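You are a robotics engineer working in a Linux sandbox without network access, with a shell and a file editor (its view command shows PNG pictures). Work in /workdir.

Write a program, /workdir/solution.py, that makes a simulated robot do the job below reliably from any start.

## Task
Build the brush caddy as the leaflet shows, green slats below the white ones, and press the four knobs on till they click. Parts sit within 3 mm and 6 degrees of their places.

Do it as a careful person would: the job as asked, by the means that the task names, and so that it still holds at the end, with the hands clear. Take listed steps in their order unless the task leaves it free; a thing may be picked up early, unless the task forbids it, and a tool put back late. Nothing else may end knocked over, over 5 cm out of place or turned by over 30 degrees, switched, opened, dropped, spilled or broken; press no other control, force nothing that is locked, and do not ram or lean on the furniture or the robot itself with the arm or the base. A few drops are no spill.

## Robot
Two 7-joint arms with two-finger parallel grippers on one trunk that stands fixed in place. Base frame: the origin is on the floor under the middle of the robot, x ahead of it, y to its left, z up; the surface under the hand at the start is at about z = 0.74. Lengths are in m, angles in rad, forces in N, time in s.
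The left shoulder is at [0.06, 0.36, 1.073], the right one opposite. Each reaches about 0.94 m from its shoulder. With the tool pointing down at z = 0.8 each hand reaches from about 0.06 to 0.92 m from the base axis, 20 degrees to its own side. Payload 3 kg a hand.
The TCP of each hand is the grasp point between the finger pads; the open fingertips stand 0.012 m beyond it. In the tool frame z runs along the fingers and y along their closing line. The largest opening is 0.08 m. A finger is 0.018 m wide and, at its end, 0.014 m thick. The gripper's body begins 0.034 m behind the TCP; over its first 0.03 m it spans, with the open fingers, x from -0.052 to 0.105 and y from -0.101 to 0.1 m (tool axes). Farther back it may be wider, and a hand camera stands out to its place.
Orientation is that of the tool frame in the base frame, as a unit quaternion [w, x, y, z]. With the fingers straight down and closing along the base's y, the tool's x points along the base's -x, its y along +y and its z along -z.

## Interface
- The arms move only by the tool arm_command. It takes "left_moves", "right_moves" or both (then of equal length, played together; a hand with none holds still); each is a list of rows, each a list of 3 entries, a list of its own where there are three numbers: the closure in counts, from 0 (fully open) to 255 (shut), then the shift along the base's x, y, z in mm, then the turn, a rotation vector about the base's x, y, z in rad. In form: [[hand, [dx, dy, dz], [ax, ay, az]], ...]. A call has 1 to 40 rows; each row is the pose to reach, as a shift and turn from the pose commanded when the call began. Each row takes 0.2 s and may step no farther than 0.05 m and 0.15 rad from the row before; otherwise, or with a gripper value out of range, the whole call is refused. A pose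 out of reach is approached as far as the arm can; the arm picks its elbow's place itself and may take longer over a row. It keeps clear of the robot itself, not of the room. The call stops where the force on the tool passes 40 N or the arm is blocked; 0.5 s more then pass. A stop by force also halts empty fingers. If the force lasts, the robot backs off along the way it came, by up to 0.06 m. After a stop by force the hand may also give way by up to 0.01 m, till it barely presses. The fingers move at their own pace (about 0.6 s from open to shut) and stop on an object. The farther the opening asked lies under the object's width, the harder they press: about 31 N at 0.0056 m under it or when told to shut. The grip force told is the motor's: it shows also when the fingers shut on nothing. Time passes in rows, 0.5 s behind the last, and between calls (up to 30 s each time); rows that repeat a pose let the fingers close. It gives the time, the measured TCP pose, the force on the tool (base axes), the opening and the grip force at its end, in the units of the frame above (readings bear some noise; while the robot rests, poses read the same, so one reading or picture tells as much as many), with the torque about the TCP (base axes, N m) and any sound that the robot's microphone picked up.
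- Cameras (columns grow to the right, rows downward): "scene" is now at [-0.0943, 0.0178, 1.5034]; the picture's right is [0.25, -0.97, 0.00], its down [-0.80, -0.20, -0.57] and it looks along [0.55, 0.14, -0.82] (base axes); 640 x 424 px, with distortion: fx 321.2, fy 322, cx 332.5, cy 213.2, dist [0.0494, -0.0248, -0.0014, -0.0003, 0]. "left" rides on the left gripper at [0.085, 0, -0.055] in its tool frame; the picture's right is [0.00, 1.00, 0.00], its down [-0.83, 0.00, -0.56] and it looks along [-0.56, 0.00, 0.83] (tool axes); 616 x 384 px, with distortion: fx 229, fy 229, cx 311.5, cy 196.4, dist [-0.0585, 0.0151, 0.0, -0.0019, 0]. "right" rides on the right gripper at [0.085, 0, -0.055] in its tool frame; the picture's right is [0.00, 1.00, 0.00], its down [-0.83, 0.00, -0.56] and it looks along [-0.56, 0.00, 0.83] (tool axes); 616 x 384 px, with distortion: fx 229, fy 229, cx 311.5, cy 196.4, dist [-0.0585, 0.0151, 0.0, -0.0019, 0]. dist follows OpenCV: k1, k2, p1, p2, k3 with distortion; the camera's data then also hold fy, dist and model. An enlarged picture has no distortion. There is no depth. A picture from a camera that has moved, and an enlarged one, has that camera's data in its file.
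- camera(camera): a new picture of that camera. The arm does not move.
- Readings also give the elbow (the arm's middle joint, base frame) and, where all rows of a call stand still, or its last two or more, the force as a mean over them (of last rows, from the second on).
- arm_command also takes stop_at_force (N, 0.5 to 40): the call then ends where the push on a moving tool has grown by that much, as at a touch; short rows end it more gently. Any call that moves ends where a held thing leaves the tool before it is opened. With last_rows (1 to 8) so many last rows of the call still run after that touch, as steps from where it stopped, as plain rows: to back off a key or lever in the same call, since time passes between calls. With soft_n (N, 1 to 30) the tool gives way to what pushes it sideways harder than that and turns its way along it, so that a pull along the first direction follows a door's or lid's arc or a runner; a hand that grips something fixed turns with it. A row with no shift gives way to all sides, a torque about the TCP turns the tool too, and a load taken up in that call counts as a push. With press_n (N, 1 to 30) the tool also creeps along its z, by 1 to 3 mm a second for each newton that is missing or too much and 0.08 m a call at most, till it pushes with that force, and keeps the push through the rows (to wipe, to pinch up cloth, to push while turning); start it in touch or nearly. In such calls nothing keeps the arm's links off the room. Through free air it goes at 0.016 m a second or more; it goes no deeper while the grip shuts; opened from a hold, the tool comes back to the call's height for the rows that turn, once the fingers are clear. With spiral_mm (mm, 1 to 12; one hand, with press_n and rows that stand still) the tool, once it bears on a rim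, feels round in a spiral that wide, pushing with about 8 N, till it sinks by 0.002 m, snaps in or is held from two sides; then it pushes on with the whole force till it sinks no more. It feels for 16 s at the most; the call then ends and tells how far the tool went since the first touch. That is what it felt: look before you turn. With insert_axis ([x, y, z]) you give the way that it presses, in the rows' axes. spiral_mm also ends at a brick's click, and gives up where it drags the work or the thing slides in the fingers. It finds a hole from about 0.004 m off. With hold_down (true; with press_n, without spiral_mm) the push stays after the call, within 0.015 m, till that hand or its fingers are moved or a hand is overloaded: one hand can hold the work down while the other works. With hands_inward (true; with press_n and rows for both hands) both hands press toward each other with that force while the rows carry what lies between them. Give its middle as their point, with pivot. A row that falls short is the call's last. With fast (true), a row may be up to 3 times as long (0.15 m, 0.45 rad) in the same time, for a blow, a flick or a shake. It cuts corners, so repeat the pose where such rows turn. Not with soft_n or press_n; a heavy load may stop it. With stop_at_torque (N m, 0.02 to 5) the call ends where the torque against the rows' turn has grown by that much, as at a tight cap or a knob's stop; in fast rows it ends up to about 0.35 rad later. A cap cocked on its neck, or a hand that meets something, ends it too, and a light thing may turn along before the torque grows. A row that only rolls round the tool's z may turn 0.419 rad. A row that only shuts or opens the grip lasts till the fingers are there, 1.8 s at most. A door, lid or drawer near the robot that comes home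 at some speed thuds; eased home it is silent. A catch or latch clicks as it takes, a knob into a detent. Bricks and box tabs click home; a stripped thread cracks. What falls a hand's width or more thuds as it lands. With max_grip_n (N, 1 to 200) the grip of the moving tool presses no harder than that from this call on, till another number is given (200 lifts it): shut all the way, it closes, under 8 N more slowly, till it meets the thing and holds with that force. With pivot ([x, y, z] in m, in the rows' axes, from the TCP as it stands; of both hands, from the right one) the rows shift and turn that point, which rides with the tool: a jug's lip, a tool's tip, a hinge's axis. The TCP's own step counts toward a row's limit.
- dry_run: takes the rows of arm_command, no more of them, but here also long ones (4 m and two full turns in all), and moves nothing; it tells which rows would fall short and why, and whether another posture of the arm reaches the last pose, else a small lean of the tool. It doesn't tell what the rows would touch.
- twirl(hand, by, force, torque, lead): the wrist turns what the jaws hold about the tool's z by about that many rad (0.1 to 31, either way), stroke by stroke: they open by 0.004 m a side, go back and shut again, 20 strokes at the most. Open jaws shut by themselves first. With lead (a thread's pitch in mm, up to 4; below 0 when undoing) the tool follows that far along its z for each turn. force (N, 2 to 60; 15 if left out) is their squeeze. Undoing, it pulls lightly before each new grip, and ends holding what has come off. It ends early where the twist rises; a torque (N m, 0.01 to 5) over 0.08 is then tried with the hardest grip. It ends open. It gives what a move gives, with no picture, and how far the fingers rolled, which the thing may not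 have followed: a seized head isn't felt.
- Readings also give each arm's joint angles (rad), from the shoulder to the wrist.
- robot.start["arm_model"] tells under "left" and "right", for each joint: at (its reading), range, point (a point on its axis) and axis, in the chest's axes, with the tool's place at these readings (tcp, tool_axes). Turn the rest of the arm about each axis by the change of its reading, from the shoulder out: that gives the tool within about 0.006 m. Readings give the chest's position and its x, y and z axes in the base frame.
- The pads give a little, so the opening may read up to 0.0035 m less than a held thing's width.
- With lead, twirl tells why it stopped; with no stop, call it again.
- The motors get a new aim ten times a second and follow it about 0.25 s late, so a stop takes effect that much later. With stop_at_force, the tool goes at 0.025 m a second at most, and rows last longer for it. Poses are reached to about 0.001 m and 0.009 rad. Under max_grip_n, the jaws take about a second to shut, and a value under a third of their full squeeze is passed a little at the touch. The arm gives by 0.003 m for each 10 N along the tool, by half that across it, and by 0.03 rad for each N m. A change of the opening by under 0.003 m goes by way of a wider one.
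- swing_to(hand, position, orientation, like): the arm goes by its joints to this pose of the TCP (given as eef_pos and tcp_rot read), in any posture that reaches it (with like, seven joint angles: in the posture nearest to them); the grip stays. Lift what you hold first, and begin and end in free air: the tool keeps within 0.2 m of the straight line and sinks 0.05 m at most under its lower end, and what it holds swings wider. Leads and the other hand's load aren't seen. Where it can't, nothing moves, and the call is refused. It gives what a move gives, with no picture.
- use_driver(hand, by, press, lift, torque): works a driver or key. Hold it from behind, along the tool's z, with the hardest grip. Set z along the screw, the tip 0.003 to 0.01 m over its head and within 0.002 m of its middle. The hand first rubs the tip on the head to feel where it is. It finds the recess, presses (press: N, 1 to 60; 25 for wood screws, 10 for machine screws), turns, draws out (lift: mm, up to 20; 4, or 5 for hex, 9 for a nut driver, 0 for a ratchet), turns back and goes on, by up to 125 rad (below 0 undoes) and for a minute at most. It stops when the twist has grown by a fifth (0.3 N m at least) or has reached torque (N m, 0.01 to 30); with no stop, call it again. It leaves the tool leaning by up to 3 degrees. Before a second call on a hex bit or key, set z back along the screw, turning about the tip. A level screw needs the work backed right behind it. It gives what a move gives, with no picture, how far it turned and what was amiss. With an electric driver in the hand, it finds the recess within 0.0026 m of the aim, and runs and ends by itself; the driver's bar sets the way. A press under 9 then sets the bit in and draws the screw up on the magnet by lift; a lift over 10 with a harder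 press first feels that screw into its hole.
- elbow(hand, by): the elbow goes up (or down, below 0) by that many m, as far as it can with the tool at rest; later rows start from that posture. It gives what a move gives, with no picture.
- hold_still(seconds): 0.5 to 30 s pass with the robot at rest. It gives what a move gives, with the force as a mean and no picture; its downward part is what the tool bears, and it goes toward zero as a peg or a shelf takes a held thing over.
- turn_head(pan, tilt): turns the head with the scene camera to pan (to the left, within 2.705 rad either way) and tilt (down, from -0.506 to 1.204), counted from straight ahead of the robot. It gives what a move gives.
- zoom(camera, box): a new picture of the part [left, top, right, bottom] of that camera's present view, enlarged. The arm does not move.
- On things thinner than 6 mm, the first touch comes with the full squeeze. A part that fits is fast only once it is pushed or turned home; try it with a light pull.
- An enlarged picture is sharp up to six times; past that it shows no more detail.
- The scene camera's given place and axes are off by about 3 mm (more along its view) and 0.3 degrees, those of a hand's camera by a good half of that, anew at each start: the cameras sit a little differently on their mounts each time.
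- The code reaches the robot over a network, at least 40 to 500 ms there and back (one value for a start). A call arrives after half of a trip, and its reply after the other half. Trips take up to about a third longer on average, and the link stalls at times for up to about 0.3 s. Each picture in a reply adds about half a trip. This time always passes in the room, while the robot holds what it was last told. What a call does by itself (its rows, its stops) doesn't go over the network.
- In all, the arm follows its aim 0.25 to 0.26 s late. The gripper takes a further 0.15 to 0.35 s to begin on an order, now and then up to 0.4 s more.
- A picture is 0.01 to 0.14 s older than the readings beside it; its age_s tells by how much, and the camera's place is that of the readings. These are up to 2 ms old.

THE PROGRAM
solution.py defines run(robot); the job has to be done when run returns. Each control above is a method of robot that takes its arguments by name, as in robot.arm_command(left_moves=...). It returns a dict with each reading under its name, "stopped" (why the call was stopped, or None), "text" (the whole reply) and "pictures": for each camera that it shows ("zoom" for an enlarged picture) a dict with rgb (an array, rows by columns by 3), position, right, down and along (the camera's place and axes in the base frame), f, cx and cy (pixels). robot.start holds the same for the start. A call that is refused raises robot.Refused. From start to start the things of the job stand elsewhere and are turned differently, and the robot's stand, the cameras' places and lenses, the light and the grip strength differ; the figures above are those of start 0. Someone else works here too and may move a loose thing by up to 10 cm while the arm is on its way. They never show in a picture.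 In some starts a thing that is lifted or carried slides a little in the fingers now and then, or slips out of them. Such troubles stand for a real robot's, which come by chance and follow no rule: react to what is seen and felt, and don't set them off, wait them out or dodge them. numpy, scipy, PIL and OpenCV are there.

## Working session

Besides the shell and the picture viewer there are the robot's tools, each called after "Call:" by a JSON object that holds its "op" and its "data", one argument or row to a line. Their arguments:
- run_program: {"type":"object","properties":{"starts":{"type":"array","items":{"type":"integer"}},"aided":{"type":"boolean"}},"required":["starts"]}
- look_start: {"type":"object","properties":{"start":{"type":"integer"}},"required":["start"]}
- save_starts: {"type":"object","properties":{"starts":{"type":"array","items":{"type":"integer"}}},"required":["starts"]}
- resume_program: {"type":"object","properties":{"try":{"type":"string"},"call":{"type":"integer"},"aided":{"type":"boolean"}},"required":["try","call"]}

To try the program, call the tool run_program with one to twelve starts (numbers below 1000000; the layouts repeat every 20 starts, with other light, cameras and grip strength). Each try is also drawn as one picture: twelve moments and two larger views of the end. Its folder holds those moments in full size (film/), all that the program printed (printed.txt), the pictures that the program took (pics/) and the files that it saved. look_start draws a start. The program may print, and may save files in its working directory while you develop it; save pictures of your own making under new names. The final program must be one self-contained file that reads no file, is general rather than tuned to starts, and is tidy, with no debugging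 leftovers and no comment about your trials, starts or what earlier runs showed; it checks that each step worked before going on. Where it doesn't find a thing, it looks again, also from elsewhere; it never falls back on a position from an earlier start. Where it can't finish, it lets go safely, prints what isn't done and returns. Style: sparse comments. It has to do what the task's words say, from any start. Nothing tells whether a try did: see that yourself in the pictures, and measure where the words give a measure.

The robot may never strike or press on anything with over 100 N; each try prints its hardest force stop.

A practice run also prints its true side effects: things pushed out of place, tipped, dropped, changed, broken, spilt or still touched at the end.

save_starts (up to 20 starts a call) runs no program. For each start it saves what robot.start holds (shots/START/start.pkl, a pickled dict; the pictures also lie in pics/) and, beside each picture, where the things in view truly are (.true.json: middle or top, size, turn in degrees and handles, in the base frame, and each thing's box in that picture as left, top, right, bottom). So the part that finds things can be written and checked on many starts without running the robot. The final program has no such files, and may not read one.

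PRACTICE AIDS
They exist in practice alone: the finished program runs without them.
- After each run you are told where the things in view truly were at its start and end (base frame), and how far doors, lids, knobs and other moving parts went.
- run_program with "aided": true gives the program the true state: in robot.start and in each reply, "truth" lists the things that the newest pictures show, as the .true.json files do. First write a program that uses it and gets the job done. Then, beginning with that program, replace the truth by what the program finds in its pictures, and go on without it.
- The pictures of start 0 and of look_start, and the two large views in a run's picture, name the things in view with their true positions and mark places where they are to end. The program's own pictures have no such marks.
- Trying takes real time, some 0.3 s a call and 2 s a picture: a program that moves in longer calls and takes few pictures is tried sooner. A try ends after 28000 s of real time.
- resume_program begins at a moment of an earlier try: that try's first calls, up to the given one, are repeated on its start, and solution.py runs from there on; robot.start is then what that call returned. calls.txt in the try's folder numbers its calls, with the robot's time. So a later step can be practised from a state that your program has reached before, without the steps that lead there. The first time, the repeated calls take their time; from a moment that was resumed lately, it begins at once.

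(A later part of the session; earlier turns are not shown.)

```bash
cd /workdir && ls -la . src dev runs && wc -l src/*
```

```text
.:
total 112
drwxr-xr-x  8 agent agent  4096 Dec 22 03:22 .
drwxr-xr-x 22 root  root   4096 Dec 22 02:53 ..
drwxr-xr-x  2 agent agent  4096 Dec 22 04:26 dev
-rw-r--r--  1 agent agent   325 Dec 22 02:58 mont.py
drwxr-xr-x  2 agent agent  4096 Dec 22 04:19 pics
drwxr-xr-x 44 agent agent  4096 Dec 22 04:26 runs
drwxr-xr-x 22 agent agent  4096 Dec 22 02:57 shots
-rw-r--r--  1 agent agent 73232 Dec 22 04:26 solution.py
drwxr-xr-x  2 agent agent  4096 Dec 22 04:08 src
drwxr-xr-x  3 agent agent  4096 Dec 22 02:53 start0

dev:
total 148
drwxr-xr-x 2 agent agent 4096 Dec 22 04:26 .
drwxr-xr-x 8 agent agent 4096 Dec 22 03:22 ..
-rw-r--r-- 1 agent agent  449 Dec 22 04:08 build.py
-rw-r--r-- 1 agent agent 1592 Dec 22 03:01 e1.py
-rw-r--r-- 1 agent agent 1907 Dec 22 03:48 e10.py
-rw-r--r-- 1 agent agent 1185 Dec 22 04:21 e11.py
-rw-r--r-- 1 agent agent 2020 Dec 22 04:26 e12.py
-rw-r--r-- 1 agent agent 1730 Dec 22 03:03 e2.py
-rw-r--r-- 1 agent agent 2368 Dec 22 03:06 e3.py
-rw-r--r-- 1 agent agent 2110 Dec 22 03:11 e4.py
-rw-r--r-- 1 agent agent 2178 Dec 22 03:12 e5.py
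-rw-r--r-- 1 agent agent 1867 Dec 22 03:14 e6.py
-rw-r--r-- 1 agent agent 2538 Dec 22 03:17 e7.py
-rw-r--r-- 1 agent agent 1751 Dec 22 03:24 e8.py
-rw-r--r-- 1 agent agent 2649 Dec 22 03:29 e9.py
-rw-r--r-- 1 agent agent  993 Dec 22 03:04 grid.py
-rw-r--r-- 1 agent agent 2150 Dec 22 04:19 hooks.py
-rw-r--r-- 1 agent agent  557 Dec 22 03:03 meas.py
-rw-r--r-- 1 agent agent  459 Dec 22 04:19 show.py
-rw-r--r-- 1 agent agent  757 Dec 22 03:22 t1.py
-rw-r--r-- 1 agent agent  849 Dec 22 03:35 t10.py
-rw-r--r-- 1 agent agent  490 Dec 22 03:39 t11.py
-rw-r--r-- 1 agent agent 1532 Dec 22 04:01 t12.py
-rw-r--r-- 1 agent agent 1053 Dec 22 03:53 t13.py
-rw-r--r-- 1 agent agent 1765 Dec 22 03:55 t14.py
-rw-r--r-- 1 agent agent  783 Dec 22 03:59 t15.py
-rw-r--r-- 1 agent agent  892 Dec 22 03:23 t2.py
-rw-r--r-- 1 agent agent 1958 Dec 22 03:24 t3.py
-rw-r--r-- 1 agent agent  458 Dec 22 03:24 t4.py
-rw-r--r-- 1 agent agent  906 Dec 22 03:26 t5.py
-rw-r--r-- 1 agent agent  541 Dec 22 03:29 t6.py
-rw-r--r-- 1 agent agent  849 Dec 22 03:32 t7.py
-rw-r--r-- 1 agent agent 1117 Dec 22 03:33 t8.py
-rw-r--r-- 1 agent agent 1497 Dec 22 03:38 t9.py
-rw-r--r-- 1 agent agent 6106 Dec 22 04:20 tl.py
-rw-r--r-- 1 agent agent 2596 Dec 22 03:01 xlib.py

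runs:
total 176
drwxr-xr-x 44 agent agent 4096 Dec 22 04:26 .
drwxr-xr-x  8 agent agent 4096 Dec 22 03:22 ..
drwxr-xr-x  3 agent agent 4096 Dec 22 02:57 002_start1
drwxr-xr-x  4 agent agent 4096 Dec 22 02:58 003_start0
drwxr-xr-x  4 agent agent 4096 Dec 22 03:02 004_start0
drwxr-xr-x  4 agent agent 4096 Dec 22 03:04 005_start0
drwxr-xr-x  4 agent agent 4096 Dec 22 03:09 006_start0
drwxr-xr-x  4 agent agent 4096 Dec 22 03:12 007_start20
drwxr-xr-x  4 agent agent 4096 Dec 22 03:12 007_start21
drwxr-xr-x  4 agent agent 4096 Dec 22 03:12 007_start22
drwxr-xr-x  4 agent agent 4096 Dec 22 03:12 007_start23
drwxr-xr-x  4 agent agent 4096 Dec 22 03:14 008_start21
drwxr-xr-x  4 agent agent 4096 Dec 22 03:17 009_start22
drwxr-xr-x  4 agent agent 4096 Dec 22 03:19 010_start22
drwxr-xr-x  4 agent agent 4096 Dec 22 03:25 011_start21
drwxr-xr-x  4 agent agent 4096 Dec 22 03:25 011_start22
drwxr-xr-x  4 agent agent 4096 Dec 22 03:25 011_start23
drwxr-xr-x  4 agent agent 4096 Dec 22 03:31 012_start40
drwxr-xr-x  4 agent agent 4096 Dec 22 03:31 012_start41
drwxr-xr-x  4 agent agent 4096 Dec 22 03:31 012_start42
drwxr-xr-x  4 agent agent 4096 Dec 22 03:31 012_start43
drwxr-xr-x  4 agent agent 4096 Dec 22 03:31 012_start44
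drwxr-xr-x  4 agent agent 4096 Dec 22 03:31 012_start45
drwxr-xr-x  4 agent agent 4096 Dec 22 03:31 012_start46
drwxr-xr-x  4 agent agent 4096 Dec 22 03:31 012_start47
drwxr-xr-x  4 agent agent 4096 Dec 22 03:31 012_start48
drwxr-xr-x  4 agent agent 4096 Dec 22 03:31 012_start49
drwxr-xr-x  4 agent agent 4096 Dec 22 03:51 013_start50
drwxr-xr-x  4 agent agent 4096 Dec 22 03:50 013_start51
drwxr-xr-x  4 agent agent 4096 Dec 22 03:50 013_start52
drwxr-xr-x  4 agent agent 4096 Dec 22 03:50 013_start53
drwxr-xr-x  4 agent agent 4096 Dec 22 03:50 013_start54
drwxr-xr-x  4 agent agent 4096 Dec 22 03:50 013_start55
drwxr-xr-x  4 agent agent 4096 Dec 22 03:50 013_start56
drwxr-xr-x  4 agent agent 4096 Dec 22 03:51 013_start57
drwxr-xr-x  4 agent agent 4096 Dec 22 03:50 013_start58
drwxr-xr-x  4 agent agent 4096 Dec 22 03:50 013_start59
drwxr-xr-x  4 agent agent 4096 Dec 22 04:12 014_start64
drwxr-xr-x  4 agent agent 4096 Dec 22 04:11 014_start68
drwxr-xr-x  4 agent agent 4096 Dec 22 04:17 014_start74
drwxr-xr-x  4 agent agent 4096 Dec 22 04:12 014_start78
drwxr-xr-x  4 agent agent 4096 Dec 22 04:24 015_start64
drwxr-xr-x  4 agent agent 4096 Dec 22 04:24 015_start74
drwxr-xr-x  4 agent agent 4096 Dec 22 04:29 016_start74

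src:
total 88
drwxr-xr-x 2 agent agent  4096 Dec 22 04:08 .
drwxr-xr-x 8 agent agent  4096 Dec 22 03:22 ..
-rw-r--r-- 1 agent agent  5409 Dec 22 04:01 10_geo.py
-rw-r--r-- 1 agent agent  8985 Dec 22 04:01 20_models.py
-rw-r--r-- 1 agent agent 10553 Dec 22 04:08 30_view.py
-rw-r--r-- 1 agent agent  7952 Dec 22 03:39 40_find.py
-rw-r--r-- 1 agent agent  9626 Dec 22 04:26 50_arm.py
-rw-r--r-- 1 agent agent 10847 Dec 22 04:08 60_plan.py
-rw-r--r-- 1 agent agent 15686 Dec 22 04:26 70_job.py
  152 src/10_geo.py
  176 src/20_models.py
  216 src/30_view.py
  141 src/40_find.py
  208 src/50_arm.py
  217 src/60_plan.py
  317 src/70_job.py
 1427 total
```

```bash
cd /workdir && cat src/10_geo.py src/20_models.py
```

```text
"""Builds the brush caddy: posts, green slats, white slats, handle board, rails, knobs."""
import itertools

import cv2
import numpy as np
from scipy import ndimage
from scipy.linalg import eigh
from scipy.spatial.transform import Rotation

MM = 1e-3
DEG = np.pi / 180
TABLE = 0.74
HANDS = ("left", "right")
OTHER = {"left": "right", "right": "left"}
SIDE = {"left": 1, "right": -1}
X, Y, Z = np.eye(3)
DOWN = np.diag([-1.0, 1.0, -1.0])
CORNERS = np.array(list(itertools.product((-1, 1), repeat=3)), float)


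# ---------------------------------------------------------------- geometry

def rot(vector):
    return Rotation.from_rotvec(vector).as_matrix()


def rotvec(R):
    return Rotation.from_matrix(R).as_rotvec()


def frame(p=(0, 0, 0), R=np.eye(3)):
    p, R = np.asarray(p, float), np.asarray(R, float)
    T = np.zeros(np.broadcast_shapes(p.shape[:-1], R.shape[:-2]) + (4, 4))
    T[..., :3, :3], T[..., :3, 3], T[..., 3, 3] = R, p, 1
    return T


def turn(axis, degrees):
    return frame(R=rot(axis * degrees * DEG))


def nudge(d):
    """Frame for a small shift and turn (x, y, z, rx, ry, rz)."""
    d = np.asarray(d, float)
    return frame(d[..., :3], rot(d[..., 3:]))


def shifted(T, d):
    return frame(d) @ T


inv = np.linalg.inv


def apply(T, P):
    return P @ np.swapaxes(T[..., :3, :3], -1, -2) + T[..., None, :3, 3]


def unit(v):
    return v / (np.linalg.norm(v, axis=-1, keepdims=True) + 1e-12)


def ramp(v, low, high):
    return np.clip((v - low) / (high - low), 0, 1)


def apart(A, B):
    """Distance and angle between two frames."""
    return np.linalg.norm(A[:3, 3] - B[:3, 3]), np.linalg.norm(rotvec(A[:3, :3].T @ B[:3, :3]))


class Boxes:
    """Oriented boxes: frames (..., n, 4, 4) and half sizes (n, 3)."""

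    def __init__(self, frames, half):
        self.frames, self.half = frames, half

    @staticmethod
    def spans(*spans):
        s = np.array(spans, float).reshape(-1, 3, 2) * MM
        return Boxes(frame(s.mean(2)), np.abs(s[..., 1] - s[..., 0]) / 2)

    @staticmethod
    def join(many):
        many = [Boxes.spans(), *many]
        return Boxes(np.concatenate([b.frames for b in many]), np.concatenate([b.half for b in many]))

    def at(self, T):
        return Boxes(T[..., None, :, :] @ self.frames, self.half)

    def grown(self, by):
        return Boxes(self.frames, self.half + by)

    def corners(self):
        return apply(self.frames, CORNERS * self.half[:, None])

    def lowest(self):
        return (self.frames[..., 2, 3] - (np.abs(self.frames[..., 2, :3]) * self.half).sum(-1)).min(-1)

    def local(self, P):
        return (P - self.frames[:, None, :3, 3]) @ self.frames[:, :3, :3]

    def contain(self, P):
        return (np.abs(self.local(P)) < self.half[:, None]).all(2).any(0)

    def distance(self, P):
        out = np.maximum(np.abs(self.local(P)) - self.half[:, None], 0)
        return np.linalg.norm(out, axis=2).min(0, initial=1.0)

    def hide(self, P, eye, beyond=False):
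        """Which points have a box between them and the eye, or else behind them."""
        if not len(P):
            return np.zeros(0, bool)
        middle = P.mean(0)
        ray = eye - middle
        centre = self.frames[:, :3, 3] - middle
        along = np.clip(centre @ ray / (ray @ ray), 0, 1)
        near = np.linalg.norm(centre - along[:, None] * ray, axis=1) < (
            np.linalg.norm(self.half, axis=1) + np.linalg.norm(P - middle, axis=1).max())
        some = self if beyond else Boxes(self.frames[near], self.half[near])
        a = some.local(P)
        d = (some.local(eye[None]) - a) * (-1 if beyond else 1)
        d = np.where(np.abs(d) < 1e-9, 1e-9, d)
        t0, t1 = (-some.half[:, None] - a) / d, (some.half[:, None] - a) / d
        enter, leave = np.minimum(t0, t1).max(2), np.maximum(t0, t1).min(2)
        return ((enter < leave) & (leave > 0) & (enter < 1)).any(0)

    def gap(self, other, cap=0.03):
        """Lower bound on the distance to the other boxes, one value per leading pose."""
        lead = self.frames.shape[:-3]
        A = self.frames.reshape(-1, len(self.half), 4, 4)
        B = other.frames
        reach_a = (np.abs(A[..., :3, :3]) @ self.half[:, :, None])[..., 0]
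        reach_b = (np.abs(B[:, :3, :3]) @ other.half[:, :, None])[..., 0]
        delta = B[:, :3, 3] - A[:, :, None, :3, 3]
        n, i, j = np.nonzero((np.abs(delta) - reach_a[:, :, None] - reach_b).max(3, initial=-1) < cap)
        Ra = A[n, i, :3, :3]
        C = np.swapaxes(Ra, 1, 2) @ B[j, :3, :3]
        t = np.einsum("nij,ni->nj", Ra, delta[n, i, j])
        a, b, M = self.half[i], other.half[j], np.abs(C)
        sep = np.maximum((np.abs(t) - a - np.einsum("nij,nj->ni", M, b)).max(1),
                         (np.abs(np.einsum("nij,ni->nj", C, t)) - b - np.einsum("nij,ni->nj", M, a)).max(1))
        for u, v in itertools.product(range(3), repeat=2):
            u1, u2, v1, v2 = (u + 1) % 3, (u + 2) % 3, (v + 1) % 3, (v + 2) % 3
            size = np.sqrt(np.maximum(1 - C[:, u, v] ** 2, 0))
            s = (np.abs(t[:, u2] * C[:, u1, v] - t[:, u1] * C[:, u2, v]) - a[:, u1] * M[:, u2, v]
                 - a[:, u2] * M[:, u1, v] - b[:, v1] * M[:, u, v2] - b[:, v2] * M[:, u, v1])
            sep = np.maximum(sep, np.where(size > 0.05, s / np.maximum(size, 0.05), -1))
        out = np.full(len(A), float(cap))
        np.minimum.at(out, n, sep)
        return out.reshape(lead)


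# ---------------------------------------------------------------- models (sizes in mm)

def mirror(axes, *spans):
    spans = [tuple(s) for s in spans]
    for axis in axes:
        k = "xyz".index(axis) * 2
        spans += [s[:k] + (-s[k + 1], -s[k]) + s[k + 2:] for s in spans]
    return spans


class Shape:
    """A union of boxes with sampled edges and faces. Fillers stand for rounded bits and carry no samples."""

    def __init__(self, name, solid, filler=(), hull=None, step=2.0, same=(), rests=(), cuts=(11,)):
        self.name = name
        self.solid = solid if isinstance(solid, Boxes) else Boxes.spans(*solid)
        self.body = Boxes.join([self.solid, Boxes.spans(*filler)])
        self.hull = self.section = Boxes.spans(*hull) if hull else self.body
        self.same = np.array([np.eye(4), *same])
        self.tips = self.body.corners().reshape(-1, 3)
        self.middle = (self.tips.max(0) + self.tips.min(0)) / 2
        self.radius = np.linalg.norm(self.tips - self.middle, axis=1).max()
        self.rests = [(self.resting(T), cut * MM) for T, cut in zip((np.eye(4), *rests), cuts)]
        self.sample(step * MM)

    def resting(self, T):
        return shifted(T, -Z * apply(T, self.tips)[:, 2].min())

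    def sample(self, step):
        edges, faces = [], []
        eps = 0.05 * MM
        for T, half in zip(self.solid.frames, self.solid.half):
            axes, centre = T[:3, :3].T, T[:3, 3]

            def marks(k, pitch):
                n = max(1, round(2 * half[k] / pitch))
                return ((np.arange(n) + 0.5) / n * 2 - 1) * half[k]

            for k, su, sv in itertools.product(range(3), (-1, 1), (-1, 1)):
                u, v = (k + 1) % 3, (k + 2) % 3
                a, b = axes[u] * su, axes[v] * sv
                pitch = step * np.clip(np.sqrt(half[k] / (6 * step)), 0.6, 2.5)
                P = centre + a * half[u] + b * half[v] + marks(k, pitch)[:, None] * axes[k]
                free = ~np.any([self.body.contain(P + eps * d) for d in (a + b, a - b, b - a)], 0)
                edges += [(p, axes[k], a, b) for p in P[free]]
            for k, s in itertools.product(range(3), (-1, 1)):
                u, v = (k + 1) % 3, (k + 2) % 3
                grid = np.array(list(itertools.product(marks(u, 3 * step), marks(v, 3 * step))))
                P = centre + s * half[k] * axes[k] + grid @ axes[[u, v]]
                area = 4 * half[u] * half[v] / len(P)
                faces += [(p, s * axes[k] * area) for p in P[~self.body.contain(P + eps * s * axes[k])]]
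        self.edges, self.faces = np.array(edges), np.array(faces)

    def edges_from(self, eye):
        """Visible edge points with their direction and outward side, and which are on the outline."""
        P, D, A, B = self.edges.transpose(1, 0, 2)
        look = unit(eye - P)
        fa, fb = (A * look).sum(1), (B * look).sum(1)
        keep = (np.maximum(fa, fb) > 0.05) & (np.abs((D * look).sum(1)) < 0.97)
        keep[keep] = ~self.body.hide((P + 0.05 * MM * (A + B))[keep], eye)
        out = unit(np.cross(D, look))
        out *= np.sign((out * (A + B)).sum(1))[:, None]
        outline = np.minimum(fa, fb) < 0
        outline[keep] &= ~self.body.hide((P + 1.5 * MM * out)[keep], eye, beyond=True)
        return P[keep], D[keep], out[keep], outline[keep]

    def faces_from(self, eye):
        """Visible surface points, their normals and the area that each stands for."""
        P, N = self.faces.transpose(1, 0, 2)
        area = (N * unit(eye - P)).sum(1)
        keep = area > 0
        keep[keep] = ~self.body.hide((P + 0.05 * MM * unit(N))[keep], eye)
        return P[keep], unit(N[keep]), area[keep]


class Ball(Shape):
    def __init__(self, name, radius, foot, **more):
        self.size = radius * MM
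        r = radius * 0.8
        super().__init__(name, [(-r, r, -r, r, -foot, radius)],
                         hull=[(-radius, radius, -radius, radius, -foot, radius)], **more)

    def ring(self, eye, share, n):
        look, far = unit(eye), np.linalg.norm(eye)
        u = unit(np.cross(look, [0.6, 0.5, 0.1]))
        v = np.cross(look, u)
        a = np.arange(n)[:, None] * 2 * np.pi / n
        out = np.cos(a) * u + np.sin(a) * v
        back = self.size ** 2 / far
        return look * back + out * share * np.sqrt(self.size ** 2 - back ** 2), np.cross(look, out), out

    def edges_from(self, eye):
        P, D, out = self.ring(eye, 1, 48)
        keep = P[:, 2] > -0.7 * self.size
        return P[keep], D[keep], out[keep], np.ones(keep.sum(), bool)

    def faces_from(self, eye):
        P = np.concatenate([self.ring(eye, 0.35, 6)[0], self.ring(eye, 0.75, 12)[0]])
        return P, unit(P), np.full(len(P), np.pi * self.size ** 2 / len(P))


def slat(name, body, end):
    return Shape(name, [(-body, body, -6, 6, -17.4, 17.4), *mirror("x", (body, end, -3.1, 3.1, -19.4, 19.4))],
                 filler=mirror("xz", (body + 2, end - 2, -1.3, 1.3, 19.4, 21)),
                 hull=[(-body, body, -6, 6, -17.4, 17.4), *mirror("x", (body, end, -3.1, 3.1, -21, 21))],
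                 same=FLIPS, rests=[turn(X, 90)], cuts=(33, 11))


FLIPS = [turn(X, 180), turn(Y, 180), turn(Z, 180)]
PEG_X, PEG_Y, DECK, POST_TOP = 92, 58, 12, 97
FLOOR = Shape("floor", mirror("y", (-107, 107, 7, 73, 0, DECK)) + mirror("x", (31, 107, -7, 7, 0, DECK))
              + mirror("xy", (PEG_X - 5, PEG_X + 5, PEG_Y - 5, PEG_Y + 5, DECK, 107.5)),
              filler=mirror("xy", (PEG_X - 3, PEG_X + 3, PEG_Y - 3, PEG_Y + 3, 107.5, 118)),
              hull=[(-107, 107, -73, 73, 0, DECK)]
              + mirror("xy", (PEG_X - 5, PEG_X + 5, PEG_Y - 5, PEG_Y + 5, DECK, 118)),
              step=2.5, same=[turn(Z, 180)])
POST = Shape("post", [(*s, -42.5, 42.5) for s in (
    (-15, -5.8, -15, 15), (-5.8, 15, -15, -5.8), (-5.8, -3.7, 5.8, 15), (5.8, 15, -5.8, -3.7),
    (-3.7, 5.8, 5.8, 8), (5.8, 8, -3.7, 8), (3.7, 15, 8, 15), (8, 15, 3.7, 8))],
    hull=[(-15, 15, -15, 15, -42.5, 42.5)], same=[turn(unit(X + Y), 180)], rests=[turn(X, 90)], cuts=(80, 28))
LONG = slat("long slat", 76, 82.7)
SHORT = slat("short slat", 42, 48.6)
HANDLE = Shape("handle board", [(-84.5, 84.5, -6, 6, 12, 95), (-30, 30, -6, 6, 0, 12), (-65, 65, -6, 6, 95, 110.5),
                                (-40, 40, -6, 6, 135.5, 152), *mirror("x", (43, 65, -6, 6, 110.5, 127))],
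               filler=mirror("x", (40, 62, -6, 6, 127, 146), (30, 43, -6, 6, 110.5, 135.5)),
               hull=[(-84.5, 84.5, -6, 6, 12, 95), (-30, 30, -6, 6, 0, 12), (-65, 65, -6, 6, 95, 110.5),
                     (-62, 62, -6, 6, 135.5, 152), *mirror("x", (34, 65, -6, 6, 110.5, 135.5))],
               step=2.5, same=[turn(Z, 180)], rests=[turn(X, 90)], cuts=(80, 11))
RAIL = Shape("top rail", [(-52, 52, -15, 15, -6, 6), *mirror("x", (64, 73, -15, 15, -6, 6)),
                          *mirror("xy", (52, 64, 6, 15, -6, 6))],
             hull=[(-73, 73, -15, 15, -6, 6)], same=FLIPS, rests=[turn(X, 90)], cuts=(11, 28))
KNOB = Ball("knob", 12, 10, same=[turn(Z, a) for a in range(15, 360, 15)])
RACK = Shape("rack", [(-88, 88, -29.5, 29.5, 0, 7), *mirror("x", (76, 88, -29.5, 29.5, 7, 19), (30, 62, -29.5, 29.5, 7, 19)),
                      (-16, 16, -29.5, 29.5, 7, 19)], step=3, same=[turn(Z, 180)])
RACK.section = Boxes.spans((-88, 88, -29.5, 29.5, 0, 19))
HOLDER = Shape("holder", [*mirror("y", (-69.5, 69.5, 7, 21.5, 0, 17)), *mirror("x", (31, 69.5, -7, 7, 0, 17))],
               step=3, same=[turn(Z, 180)])
LEAFLET = Shape("leaflet", Boxes.spans((0, 2, -211, 211, 0, 303)).at(turn(Y, 30)), step=6)
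LEAFLET.section = Boxes.spans((5, 115, -211, 211, 0, 20))
LEAFLET.hull = Boxes.join([Boxes.spans((-2, 90, -211, 211, 0, 308)).at(turn(Y, 30)),
                           Boxes.spans((90, 210, -211, 211, 0, 150))])

WRIST = Boxes.spans((-21, 21, -102, 102, -52, -34), (-26, 26, -104, 104, -75, -52), (-32, 32, -104, 104, -110, -75),
                    (-52, -27, -17, 17, -80, -43), (-45, 45, -45, 45, -300, -108), (-43, 43, -95, 95, -152, -108))
LENS = Boxes.spans((74, 110, -14, 14, -82, -48), (28, 78, -6, 6, -98, -68))
CAMERA = frame([0.085, 0, -0.055], np.array([[0, 1, 0], [-0.8264, 0, -0.5631], [-0.5631, 0, 0.8264]]).T)


def fingers(opening):
    w = opening / 2 / MM
    return Boxes.spans(*mirror("y", (-9, 9, w, w + 14, -7, 9), (-7, 7, w, w + 14, 9, 12),
                               (-10, 10, w + 4, w + 20, -16, -7), (-10.5, 10.5, w + 10, w + 25, -34, -16)))


def gripper(opening):
    return Boxes.join([WRIST, LENS, fingers(opening)])


class Thing:
    def __init__(self, shape, colour, T):
        self.shape, self.colour, self.T = shape, colour, T

    def hull(self):
        return self.shape.hull.at(self.T)

    def centre(self):
        return apply(self.T, self.shape.middle[None])[0]

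    def __str__(self):
        return f"{self.colour} {self.shape.name}" if self.shape in (LONG, SHORT) else self.shape.name


def hulls(things, without=()):
    return Boxes.join([t.hull() for t in things if t not in without])
```

```bash
cd /workdir && cat src/30_view.py src/40_find.py
```

```text
# ---------------------------------------------------------------- pictures

def lookup(image, uv):
    """Bilinear samples of an image at pixel positions (..., 2)."""
    flat = np.ascontiguousarray(uv, np.float32).reshape(-1, 2)
    padded = np.pad(flat, ((0, -len(flat) % 1024 or 1024), (0, 0))).reshape(-1, 1024, 2)
    out = cv2.remap(image, padded, None, cv2.INTER_LINEAR, borderMode=cv2.BORDER_REPLICATE)
    return out.reshape((-1,) + image.shape[2:])[:len(flat)].reshape(uv.shape[:-1] + image.shape[2:])


class View:
    """An undistorted picture with its camera, a map for each colour and what of the robot is in the way."""

    def __init__(self, picture, camera, mounts, screen):
        self.camera, self.mounts, self.screen = camera, mounts, screen
        axes = np.column_stack([picture[k] for k in ("right", "down", "along")])
        self.told = frame(picture["position"], Rotation.from_matrix(axes).as_matrix())
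        self.f, self.c = picture["f"], np.array([picture["cx"], picture["cy"]])
        self.image = cv2.GaussianBlur(picture["rgb"].astype(np.float32), (0, 0), 0.7)
        self.size = np.array(self.image.shape[1::-1])
        self.colours = self.classify()

    @property
    def T(self):
        return self.told @ self.mounts[self.camera]

    def classify(self):
        some = self.image[::4, ::4].reshape(-1, 3) + 1
        grey = some[(some.min(1) > 0.72 * some.max(1)) & (some.max(1) > 30) & (some.max(1) < 150)]
        cast = np.median(grey / grey.mean(1, keepdims=True), 0) if len(grey) > 300 else np.ones(3)
        r, g, b = cv2.split((self.image / cast).astype(np.float32))

        def tint(excess, level, low, high):
            strongest = cv2.dilate(excess, np.ones((5, 5), np.uint8))
            return ramp(excess / (level + 15), low, high) * ramp(excess / np.maximum(strongest, 1), 0.25, 0.55)

        green = tint(g - np.maximum(r, b), g, 0.06, 0.14)
        wood = tint(r - b, r, 0.15, 0.25) * ramp((r - g) / (r + 15), 0.02, 0.06)
        light = (r + g + b) / 3
        small = cv2.resize(light, None, fx=0.25, fy=0.25, interpolation=cv2.INTER_AREA)
        span = int(np.clip(0.07 * self.f / max(self.told[2, 3] - TABLE, 0.1) / 4, 7, 60)) | 1
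        ground = cv2.morphologyEx(small, cv2.MORPH_OPEN, np.ones((span, span), np.uint8))
        ground = cv2.resize(cv2.blur(ground, (3, 3)), light.shape[::-1])
        tinted = ramp(np.maximum(g - np.maximum(r, b) - 0.06 * g, r - b - 0.16 * r), 0, 12)
        white = (1 - tinted) * ramp(light - ground, 30, 60) * ramp(light, 85, 115) * tint(light - ground, 0, 0, 1)
        card = cv2.morphologyEx(np.clip(ramp(light, 90, 120) + green + wood, 0, 1), cv2.MORPH_CLOSE, np.ones((5, 5), np.uint8))
        return dict(green=green, wood=wood, white=white, card=card, bare=np.clip(1 - green - wood - white, 0, 1))

    def project(self, P):
        T = self.T
        Q = (P - T[:3, 3]) @ T[:3, :3]
        depth = np.maximum(Q[..., 2], 1e-3)
        return self.c + self.f * Q[..., :2] / depth[..., None], depth

    def within(self, uv, border=2):
        return ((uv > border) & (uv < self.size - 1 - border)).all(-1)

    def shows(self, P, others):
        keep = self.within(self.project(P)[0])
        keep[keep] = ~Boxes.join([self.screen, others]).hide(P[keep], self.T[:3, 3])
        return keep

    def eye(self, thing):
        return apply(inv(thing.T), self.T[None, :3, 3])[0]

    def edges(self, thing, others):
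        P, D, out, outline = thing.shape.edges_from(self.eye(thing))
        R = thing.T[:3, :3].T
        P, D, out = apply(thing.T, P), D @ R, out @ R
        keep = self.shows(P + 0.3 * MM * out, others)
        return P[keep], D[keep], out[keep], outline[keep]

    def faces(self, thing, others):
        P, N, area = thing.shape.faces_from(self.eye(thing))
        P = apply(thing.T, P)
        if thing.colour == "white":  # its shaded sides are as grey as the table
            area = area * (0.15 + 0.85 * ramp(N @ thing.T[2, :3], 0, 0.7))
        keep = self.shows(P, others)
        return P[keep], area[keep]

    def normals(self, P, D, out):
        uv, depth = self.project(P)
        along = unit(self.project(P + D * MM)[0] - uv)
        normal = along[:, ::-1] * [1, -1]
        normal *= np.sign(((self.project(P + out * MM)[0] - uv) * normal).sum(1, keepdims=True))
        return uv, depth, along, normal

    def match(self, thing, others, reach):
        """For each visible edge point: how far outward the picture's edge lies, and how clear it is."""
        P, D, out, outline = self.edges(thing, others)
        if not len(P):
            return None
        uv, depth, along, normal = self.normals(P, D, out)
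        scale = self.f / depth
        spread = np.maximum(reach * scale, 1.0)[:, None]
        n = int(min(2 * spread.max(), 40)) + 4
        steps = np.arange(-n, n + 1.0)
        line = uv[:, None] + steps[:, None] * normal[:, None]
        colour = sum(lookup(self.image, line + k * along[:, None]) for k in (-1.5, 0, 1.5)) / 3
        own = lookup(self.colours[thing.colour], line)
        slope = np.linalg.norm(colour[:, 4:-2] - colour[:, 2:-4], axis=2)
        level = colour[:, 3:-3].mean(2) + 40
        inner, outer = own[:, :-6], own[:, 6:]
        if thing.colour == "white":
            inner = np.maximum(inner, 0.5 * (colour[:, :-6].mean(2) > colour[:, 6:].mean(2)))
        fitting = np.where(outline[:, None], (0.1 + inner) * (1.3 - outer), 0.1 + 0.5 * np.minimum(inner, outer))
        left, here, right = slope[:, :-2], slope[:, 1:-1], slope[:, 2:]
        clear = (ramp(slope / level, 0.02, 0.5) ** 0.5 * fitting)[:, 1:-1] * ((here >= left) & (here > right))
        steps = steps[4:-4]
        best = (clear * np.exp(-0.5 * (steps / spread) ** 2) * (np.abs(steps) < 2.5 * spread)).argmax(1)
        pick = np.arange(len(P)), best
        bend = np.minimum(left[pick] - 2 * here[pick] + right[pick], -1e-6)
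        offset = steps[best] + np.clip(0.5 * (left[pick] - right[pick]) / bend, -0.5, 0.5)
        T = self.T
        pull = np.column_stack([normal, -((uv - self.c) * normal).sum(1) / self.f]) @ T[:3, :3].T
        return dict(P=P, pull=pull, miss=offset / scale, clear=np.minimum(clear[pick], 1) * (best > 0),
                    pixel=1 / scale, outline=outline)


# ---------------------------------------------------------------- fitting models to pictures

FLAT = (0, 1, 5)
IN_JAWS = (0, 2, 4)


def lever(m, origin, axes):
    """Change of each edge's miss with a shift and turn about the origin, in the given axes."""
    return np.hstack([m["pull"] @ axes, np.cross(m["P"] - origin, m["pull"]) @ axes])


def trust(m, reach):
    noise = 0.25 * MM + 0.4 * m["pixel"]
    width = np.maximum(reach, 1.2 * noise)
    return m["clear"] * np.where(m["outline"], 1, 0.4) / (1 + (m["miss"] / width) ** 2) ** 2 / noise ** 2


def matches(views, group, things, reach):
    for thing in group:
        others = hulls(things, [thing]) if len(group) == 1 else Boxes.join(
            [t.shape.body.at(t.T) if t in group else t.hull() for t in things if t is not thing])
        for view in views:
            m = view.match(thing, others, reach)
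            if m:
                yield view, m


def refine(views, group, things, axes, loose, reaches=(4, 2.5, 1.5, 0.8, 0.5)):
    """Moves the group as one body onto the pictures' edges. loose: how far it may be off along each of the axes."""
    origin, total = group[0].centre(), np.zeros(6)
    prior = np.diag(1 / np.maximum(loose, 1e-6) ** 2)
    for reach in np.array(reaches) * MM:
        found = [m for _, m in matches(views, group, things, reach)]
        if not found:
            return
        m = {k: np.concatenate([f[k] for f in found]) for k in found[0]}
        J, miss, step = lever(m, origin, axes), m["miss"], np.zeros(6)
        for share in (1.5, 1, 0.7, 0.5):
            w = trust(dict(m, miss=miss - J @ step), reach * share) / 4
            step = np.linalg.solve(J.T * w @ J + prior, J.T @ (w * miss) - prior @ total)
        total += step
        basis = frame(origin, axes)
        for thing in group:
            thing.T = basis @ nudge(step) @ inv(basis) @ thing.T
        origin = origin + axes @ step[:3]


def hits(m, slack):
    return (np.abs(m["miss"]) < slack + 0.6 * m["pixel"]) * ramp(m["clear"], 0.03, 0.15)


def agreement(views, thing, things, slack=0.5 * MM):
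    """Share of the thing's expected edges that is seen."""
    seen = np.concatenate([[0], *(hits(m, slack) for _, m in matches(views, [thing], things, slack))])
    return seen.mean()


def support(views, group, things, axes, free, slack=0.7 * MM):
    """Share of the expected edges that is seen, in the worst-supported direction, and share of the right colour."""
    found = [m for _, m in matches(views, group, things, slack)]
    if not found:
        return 0.0, 0.0
    m = {k: np.concatenate([f[k] for f in found]) for k in found[0]}
    J = lever(m, group[0].centre(), axes)[:, free]
    J = J / np.where(np.array(free) > 2, group[0].shape.radius, 1)
    w = np.where(m["outline"], 1, 0.3)
    edges = eigh(J.T * (w * hits(m, slack)) @ J, J.T * w @ J + 0.3 * np.eye(len(free)), eigvals_only=True)[0]
    good = total = 1e-12
    for thing, view in itertools.product(group, views):
        P, area = view.faces(thing, hulls(things, [thing]))
        good += area @ lookup(view.colours[thing.colour], view.project(P)[0])
        total += area.sum()
    return edges, good / (total + 20 * MM ** 2)


def calibrate(views, floor, things, mounts):
    """Corrects how the cameras sit on their mounts, from views of the caddy's floor."""
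    names = sorted({v.camera for v in views})
    loose = np.r_[0.02, 0.02, 1e-4, 1e-5, 1e-5, 0.1, np.tile([0.002, 0.002, 0.005, 0.004, 0.004, 0.004], len(names))]
    prior, total = np.diag(1 / loose ** 2), np.zeros(len(loose))
    for reach in np.array([5, 4, 3, 2, 1.5, 1.2, 1, 0.8, 0.6, 0.5]) * MM:
        H, b = prior.copy(), -prior @ total
        for view, m in matches(views, [floor], things, reach):
            J = np.zeros((len(m["P"]), len(loose)))
            k = 6 + 6 * names.index(view.camera)
            J[:, :6] = lever(m, floor.T[:3, 3], floor.T[:3, :3])
            J[:, k:k + 6] = -lever(m, view.T[:3, 3], view.T[:3, :3])
            w = trust(m, reach) / 4
            H += J.T * w @ J
            b += J.T @ (w * m["miss"])
        step = np.linalg.solve(H, b)
        total += step
        floor.T = floor.T @ nudge(step[:6])
        for name, d in zip(names, step[6:].reshape(-1, 6)):
            mounts[name] = mounts[name] @ nudge(d)



# ---------------------------------------------------------------- finding things

CELL = 2 * MM
ORIGIN, CELLS = np.array([0.14, -0.72]), (480, 720)


class Scan:
    """What a set of views tells about level slices of the room over the table."""

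    def __init__(self, views):
        self.views, self.slices, self.known = views, {}, []
        self.open = [self.unscreened(v) for v in views]

    def explain(self, known):
        self.slices, self.known = {}, list(known)

    @staticmethod
    def unscreened(view):
        w, h = view.size
        uv = np.stack(np.meshgrid(np.arange(2, w, 4), np.arange(2, h, 4)), -1)
        rays = np.dstack([(uv - view.c) / view.f, np.ones(uv.shape[:2])])
        hidden = view.screen.hide(apply(view.T, rays.reshape(-1, 3) * 0.4), view.T[:3, 3])
        return cv2.resize(cv2.erode((~hidden).reshape(uv.shape[:2]).astype(np.float32), None), (w, h))

    def slice(self, colour, height):
        """How surely each cell at that height is filled with that colour."""
        if (colour, height) not in self.slices:
            least, total, count = np.ones(CELLS, np.float32), 0, 0
            for view, clear in zip(self.views, self.open):
                K = np.array([[view.f, 0, view.c[0]], [0, view.f, view.c[1]], [0, 0, 1]])
                plane = np.array([[0, CELL, ORIGIN[0]], [CELL, 0, ORIGIN[1]], [0, 0, TABLE + height], [0, 0, 1]])
                H = K @ inv(view.T)[:3] @ plane
                clear = clear.copy()
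                for box in hulls([t for t in self.known if t.colour in (colour, "card")]).corners():
                    outline = np.clip(view.project(box)[0], -2e4, 2e4).round().astype(np.int32)
                    cv2.fillConvexPoly(clear, cv2.convexHull(outline), 0)
                maps = cv2.merge([view.colours[colour], view.colours["bare"], clear])
                own, bare, seen = cv2.split(cv2.warpPerspective(maps, H, CELLS[::-1], flags=cv2.INTER_LINEAR | cv2.WARP_INVERSE_MAP))
                seen *= H[2, 0] * np.arange(CELLS[1]) + H[2, 1] * np.arange(CELLS[0])[:, None] + H[2, 2] > 0.05
                least = np.minimum(least, 1 - seen * (1 - own) * (0.3 + 0.6 * bare))
                total, count = total + seen * own, count + seen
            self.slices[colour, height] = least * total / (count + 0.2)
        return self.slices[colour, height]

    def guesses(self, shape, colour, rest, height, taken, many):
        """The likeliest poses of a shape at rest, by its cross-section at that height."""
        filled = self.slice(colour, height)
        middle = shape.section.at(rest).corners().reshape(-1, 3)
        rest = shifted(rest, -(middle.min(0) + middle.max(0)) / 2 * [1, 1, 0])
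        section = shape.section.at(rest)
        reach = np.linalg.norm(section.corners()[..., :2], axis=2).max()
        n = int(reach / CELL) + 6
        grid = np.stack(np.meshgrid(*[np.arange(-n, n + 1) * CELL] * 2, height, indexing="ij"), -1).reshape(-1, 3)
        inside = section.contain(grid).reshape(2 * n + 1, -1).astype(np.float32)
        ring = cv2.dilate(inside, cv2.getStructuringElement(cv2.MORPH_ELLIPSE, (9, 9))) - inside
        kernel = inside / inside.sum() - 0.8 * ring / ring.sum()
        span = 180 if np.abs(inside - inside[::-1, ::-1]).sum() < 0.1 * inside.sum() else 360
        best, yaws = np.full(CELLS, -1.0, np.float32), np.zeros(CELLS, np.float32)
        for yaw in np.arange(-90, span - 90, max(5 * MM / reach / DEG, 2.5)):
            turned = cv2.warpAffine(kernel, cv2.getRotationMatrix2D((n, n), yaw, 1), kernel.shape)
            score = cv2.filter2D(filled, -1, turned, borderType=cv2.BORDER_CONSTANT)
            yaws[score > best] = yaw
            best = np.maximum(best, score)
        cells = np.argwhere((best == ndimage.maximum_filter(best, 9)) & (best > 0.12))
        cells = cells[np.argsort(-best[tuple(cells.T)])]
        spots = np.column_stack([ORIGIN + cells * CELL, np.full(len(cells), TABLE)])
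        free = ~taken.contain(spots + Z * height)
        return [shifted(turn(Z, yaws[tuple(c)]) @ rest, p) for c, p in zip(cells[free][:many], spots[free])]

    def candidates(self, shape, colour, things, many):
        taken = Boxes.join([hulls([t for t in things if RACK not in (t.shape, shape) and t.shape is not HOLDER]), BASES])
        found = [T for rest, cut in shape.rests for T in self.guesses(shape, colour, rest, cut, taken, many)]
        if shape is HANDLE:
            found += self.guesses(HOLDER, colour, np.eye(4), 11 * MM, taken, many)
        return [Thing(shape, colour, T) for T in found]

    def near(self, thing):
        return sorted(self.views, key=lambda v: np.linalg.norm(v.told[:3, 3] - thing.centre()))[:6]


def ground(thing, things):
    """Sets a thing down on the table, or in the rack or holder that it stands in."""
    low = apply(thing.T, thing.shape.tips)[:, 2].min()
    upright = abs(thing.T[2, 2]) > 0.9
    racks = Boxes.join([t.shape.section.at(t.T) for t in things if t.shape is RACK])
    racked = thing.shape in (LONG, SHORT) and racks.contain(np.array([[*thing.centre()[:2], TABLE + 5 * MM]]))[0]
    lift = 5 * MM if thing.shape is HANDLE else 4 * MM if racked else 0
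    thing.T = shifted(thing.T, Z * (TABLE + lift * upright - low))


def settle_on(views, thing, things, reaches, loose=0.01, sink=0.0):
    """Fits a thing that rests on the table; tells how well the pictures bear it out."""
    free = (0, 1) if thing.shape is KNOB else FLAT
    refine(views, [thing], things, np.eye(3), np.array([loose, loose, sink, 0, 0, 0.2 * (5 in free)]), reaches)
    edges, colour = support(views, [thing], things, np.eye(3), free, max(reaches[-1], 0.7) * MM)
    return np.sqrt(max(edges, 0)) * colour


def clash(thing, things):
    nested = [t for t in things if {t.shape, thing.shape} in ({RACK, LONG}, {RACK, SHORT}, {HOLDER, HANDLE})]
    return thing.hull().gap(hulls(things, [thing, *nested])) < -4 * MM


def identify(views, wanted, known):
    """The wanted things (shape, colour, count) that the views show besides the known ones, the clearest first."""
    scan, things = Scan(views), list(known)
    left = {(shape, colour): count for shape, colour, count in wanted}
    stages = (FLOOR, HANDLE), (LONG, RAIL), (SHORT,), (RACK, POST), (KNOB,)
    for bar, stage in [(0.3, (LEAFLET,)), *itertools.product((0.64, 0.55, 0.45, 0.35), stages)]:
        scan.explain(things)
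        rated = []
        for (shape, colour), count in left.items():
            for thing in scan.candidates(shape, colour, things, count + 3) if count and shape in stage else ():
                ground(thing, things)
                if not clash(thing, things):
                    reaches = (15, 10, 6, 4, 2, 1.5) if shape in (LEAFLET, HANDLE) else (5, 3, 2, 1.5)
                    sink = 3 * MM if shape in (LONG, SHORT, LEAFLET) and thing.T[2, 2] > 0.9 else 0
                    thing.fit = settle_on(scan.near(thing), thing, things, reaches, 0.02, sink)
                    rated.append(thing)
        for thing in sorted(rated, key=lambda t: -t.fit):
            key = thing.shape, thing.colour
            ok = left[key] and thing.fit > bar and not clash(thing, things)
            DEBUG.append((thing, ok, clash(thing, things)))
            if ok:
                left[key] -= 1
                things.append(thing)
                if thing.shape is HANDLE and not known:
                    things.append(Thing(HOLDER, "wood", shifted(thing.T, -5 * MM * Z)))
    for thing in things[len(known):]:
        if thing.shape in (LONG, SHORT):
            ground(thing, things)
    return things[len(known):]


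DEBUG = []
PARTS = [(POST, "wood", 4), (LONG, "green", 2), (SHORT, "green", 2), (LONG, "white", 2), (SHORT, "white", 2),
         (HANDLE, "wood", 1), (RAIL, "green", 2), (KNOB, "white", 4)]
SETTING = [(LEAFLET, "card", 1), (FLOOR, "wood", 1), (RACK, "wood", 2)]
BASES = Boxes.spans(*mirror("y", (-100, 135, 260, 460, 700, 900), (-50, 135, 240, 480, 900, 1150)))
```

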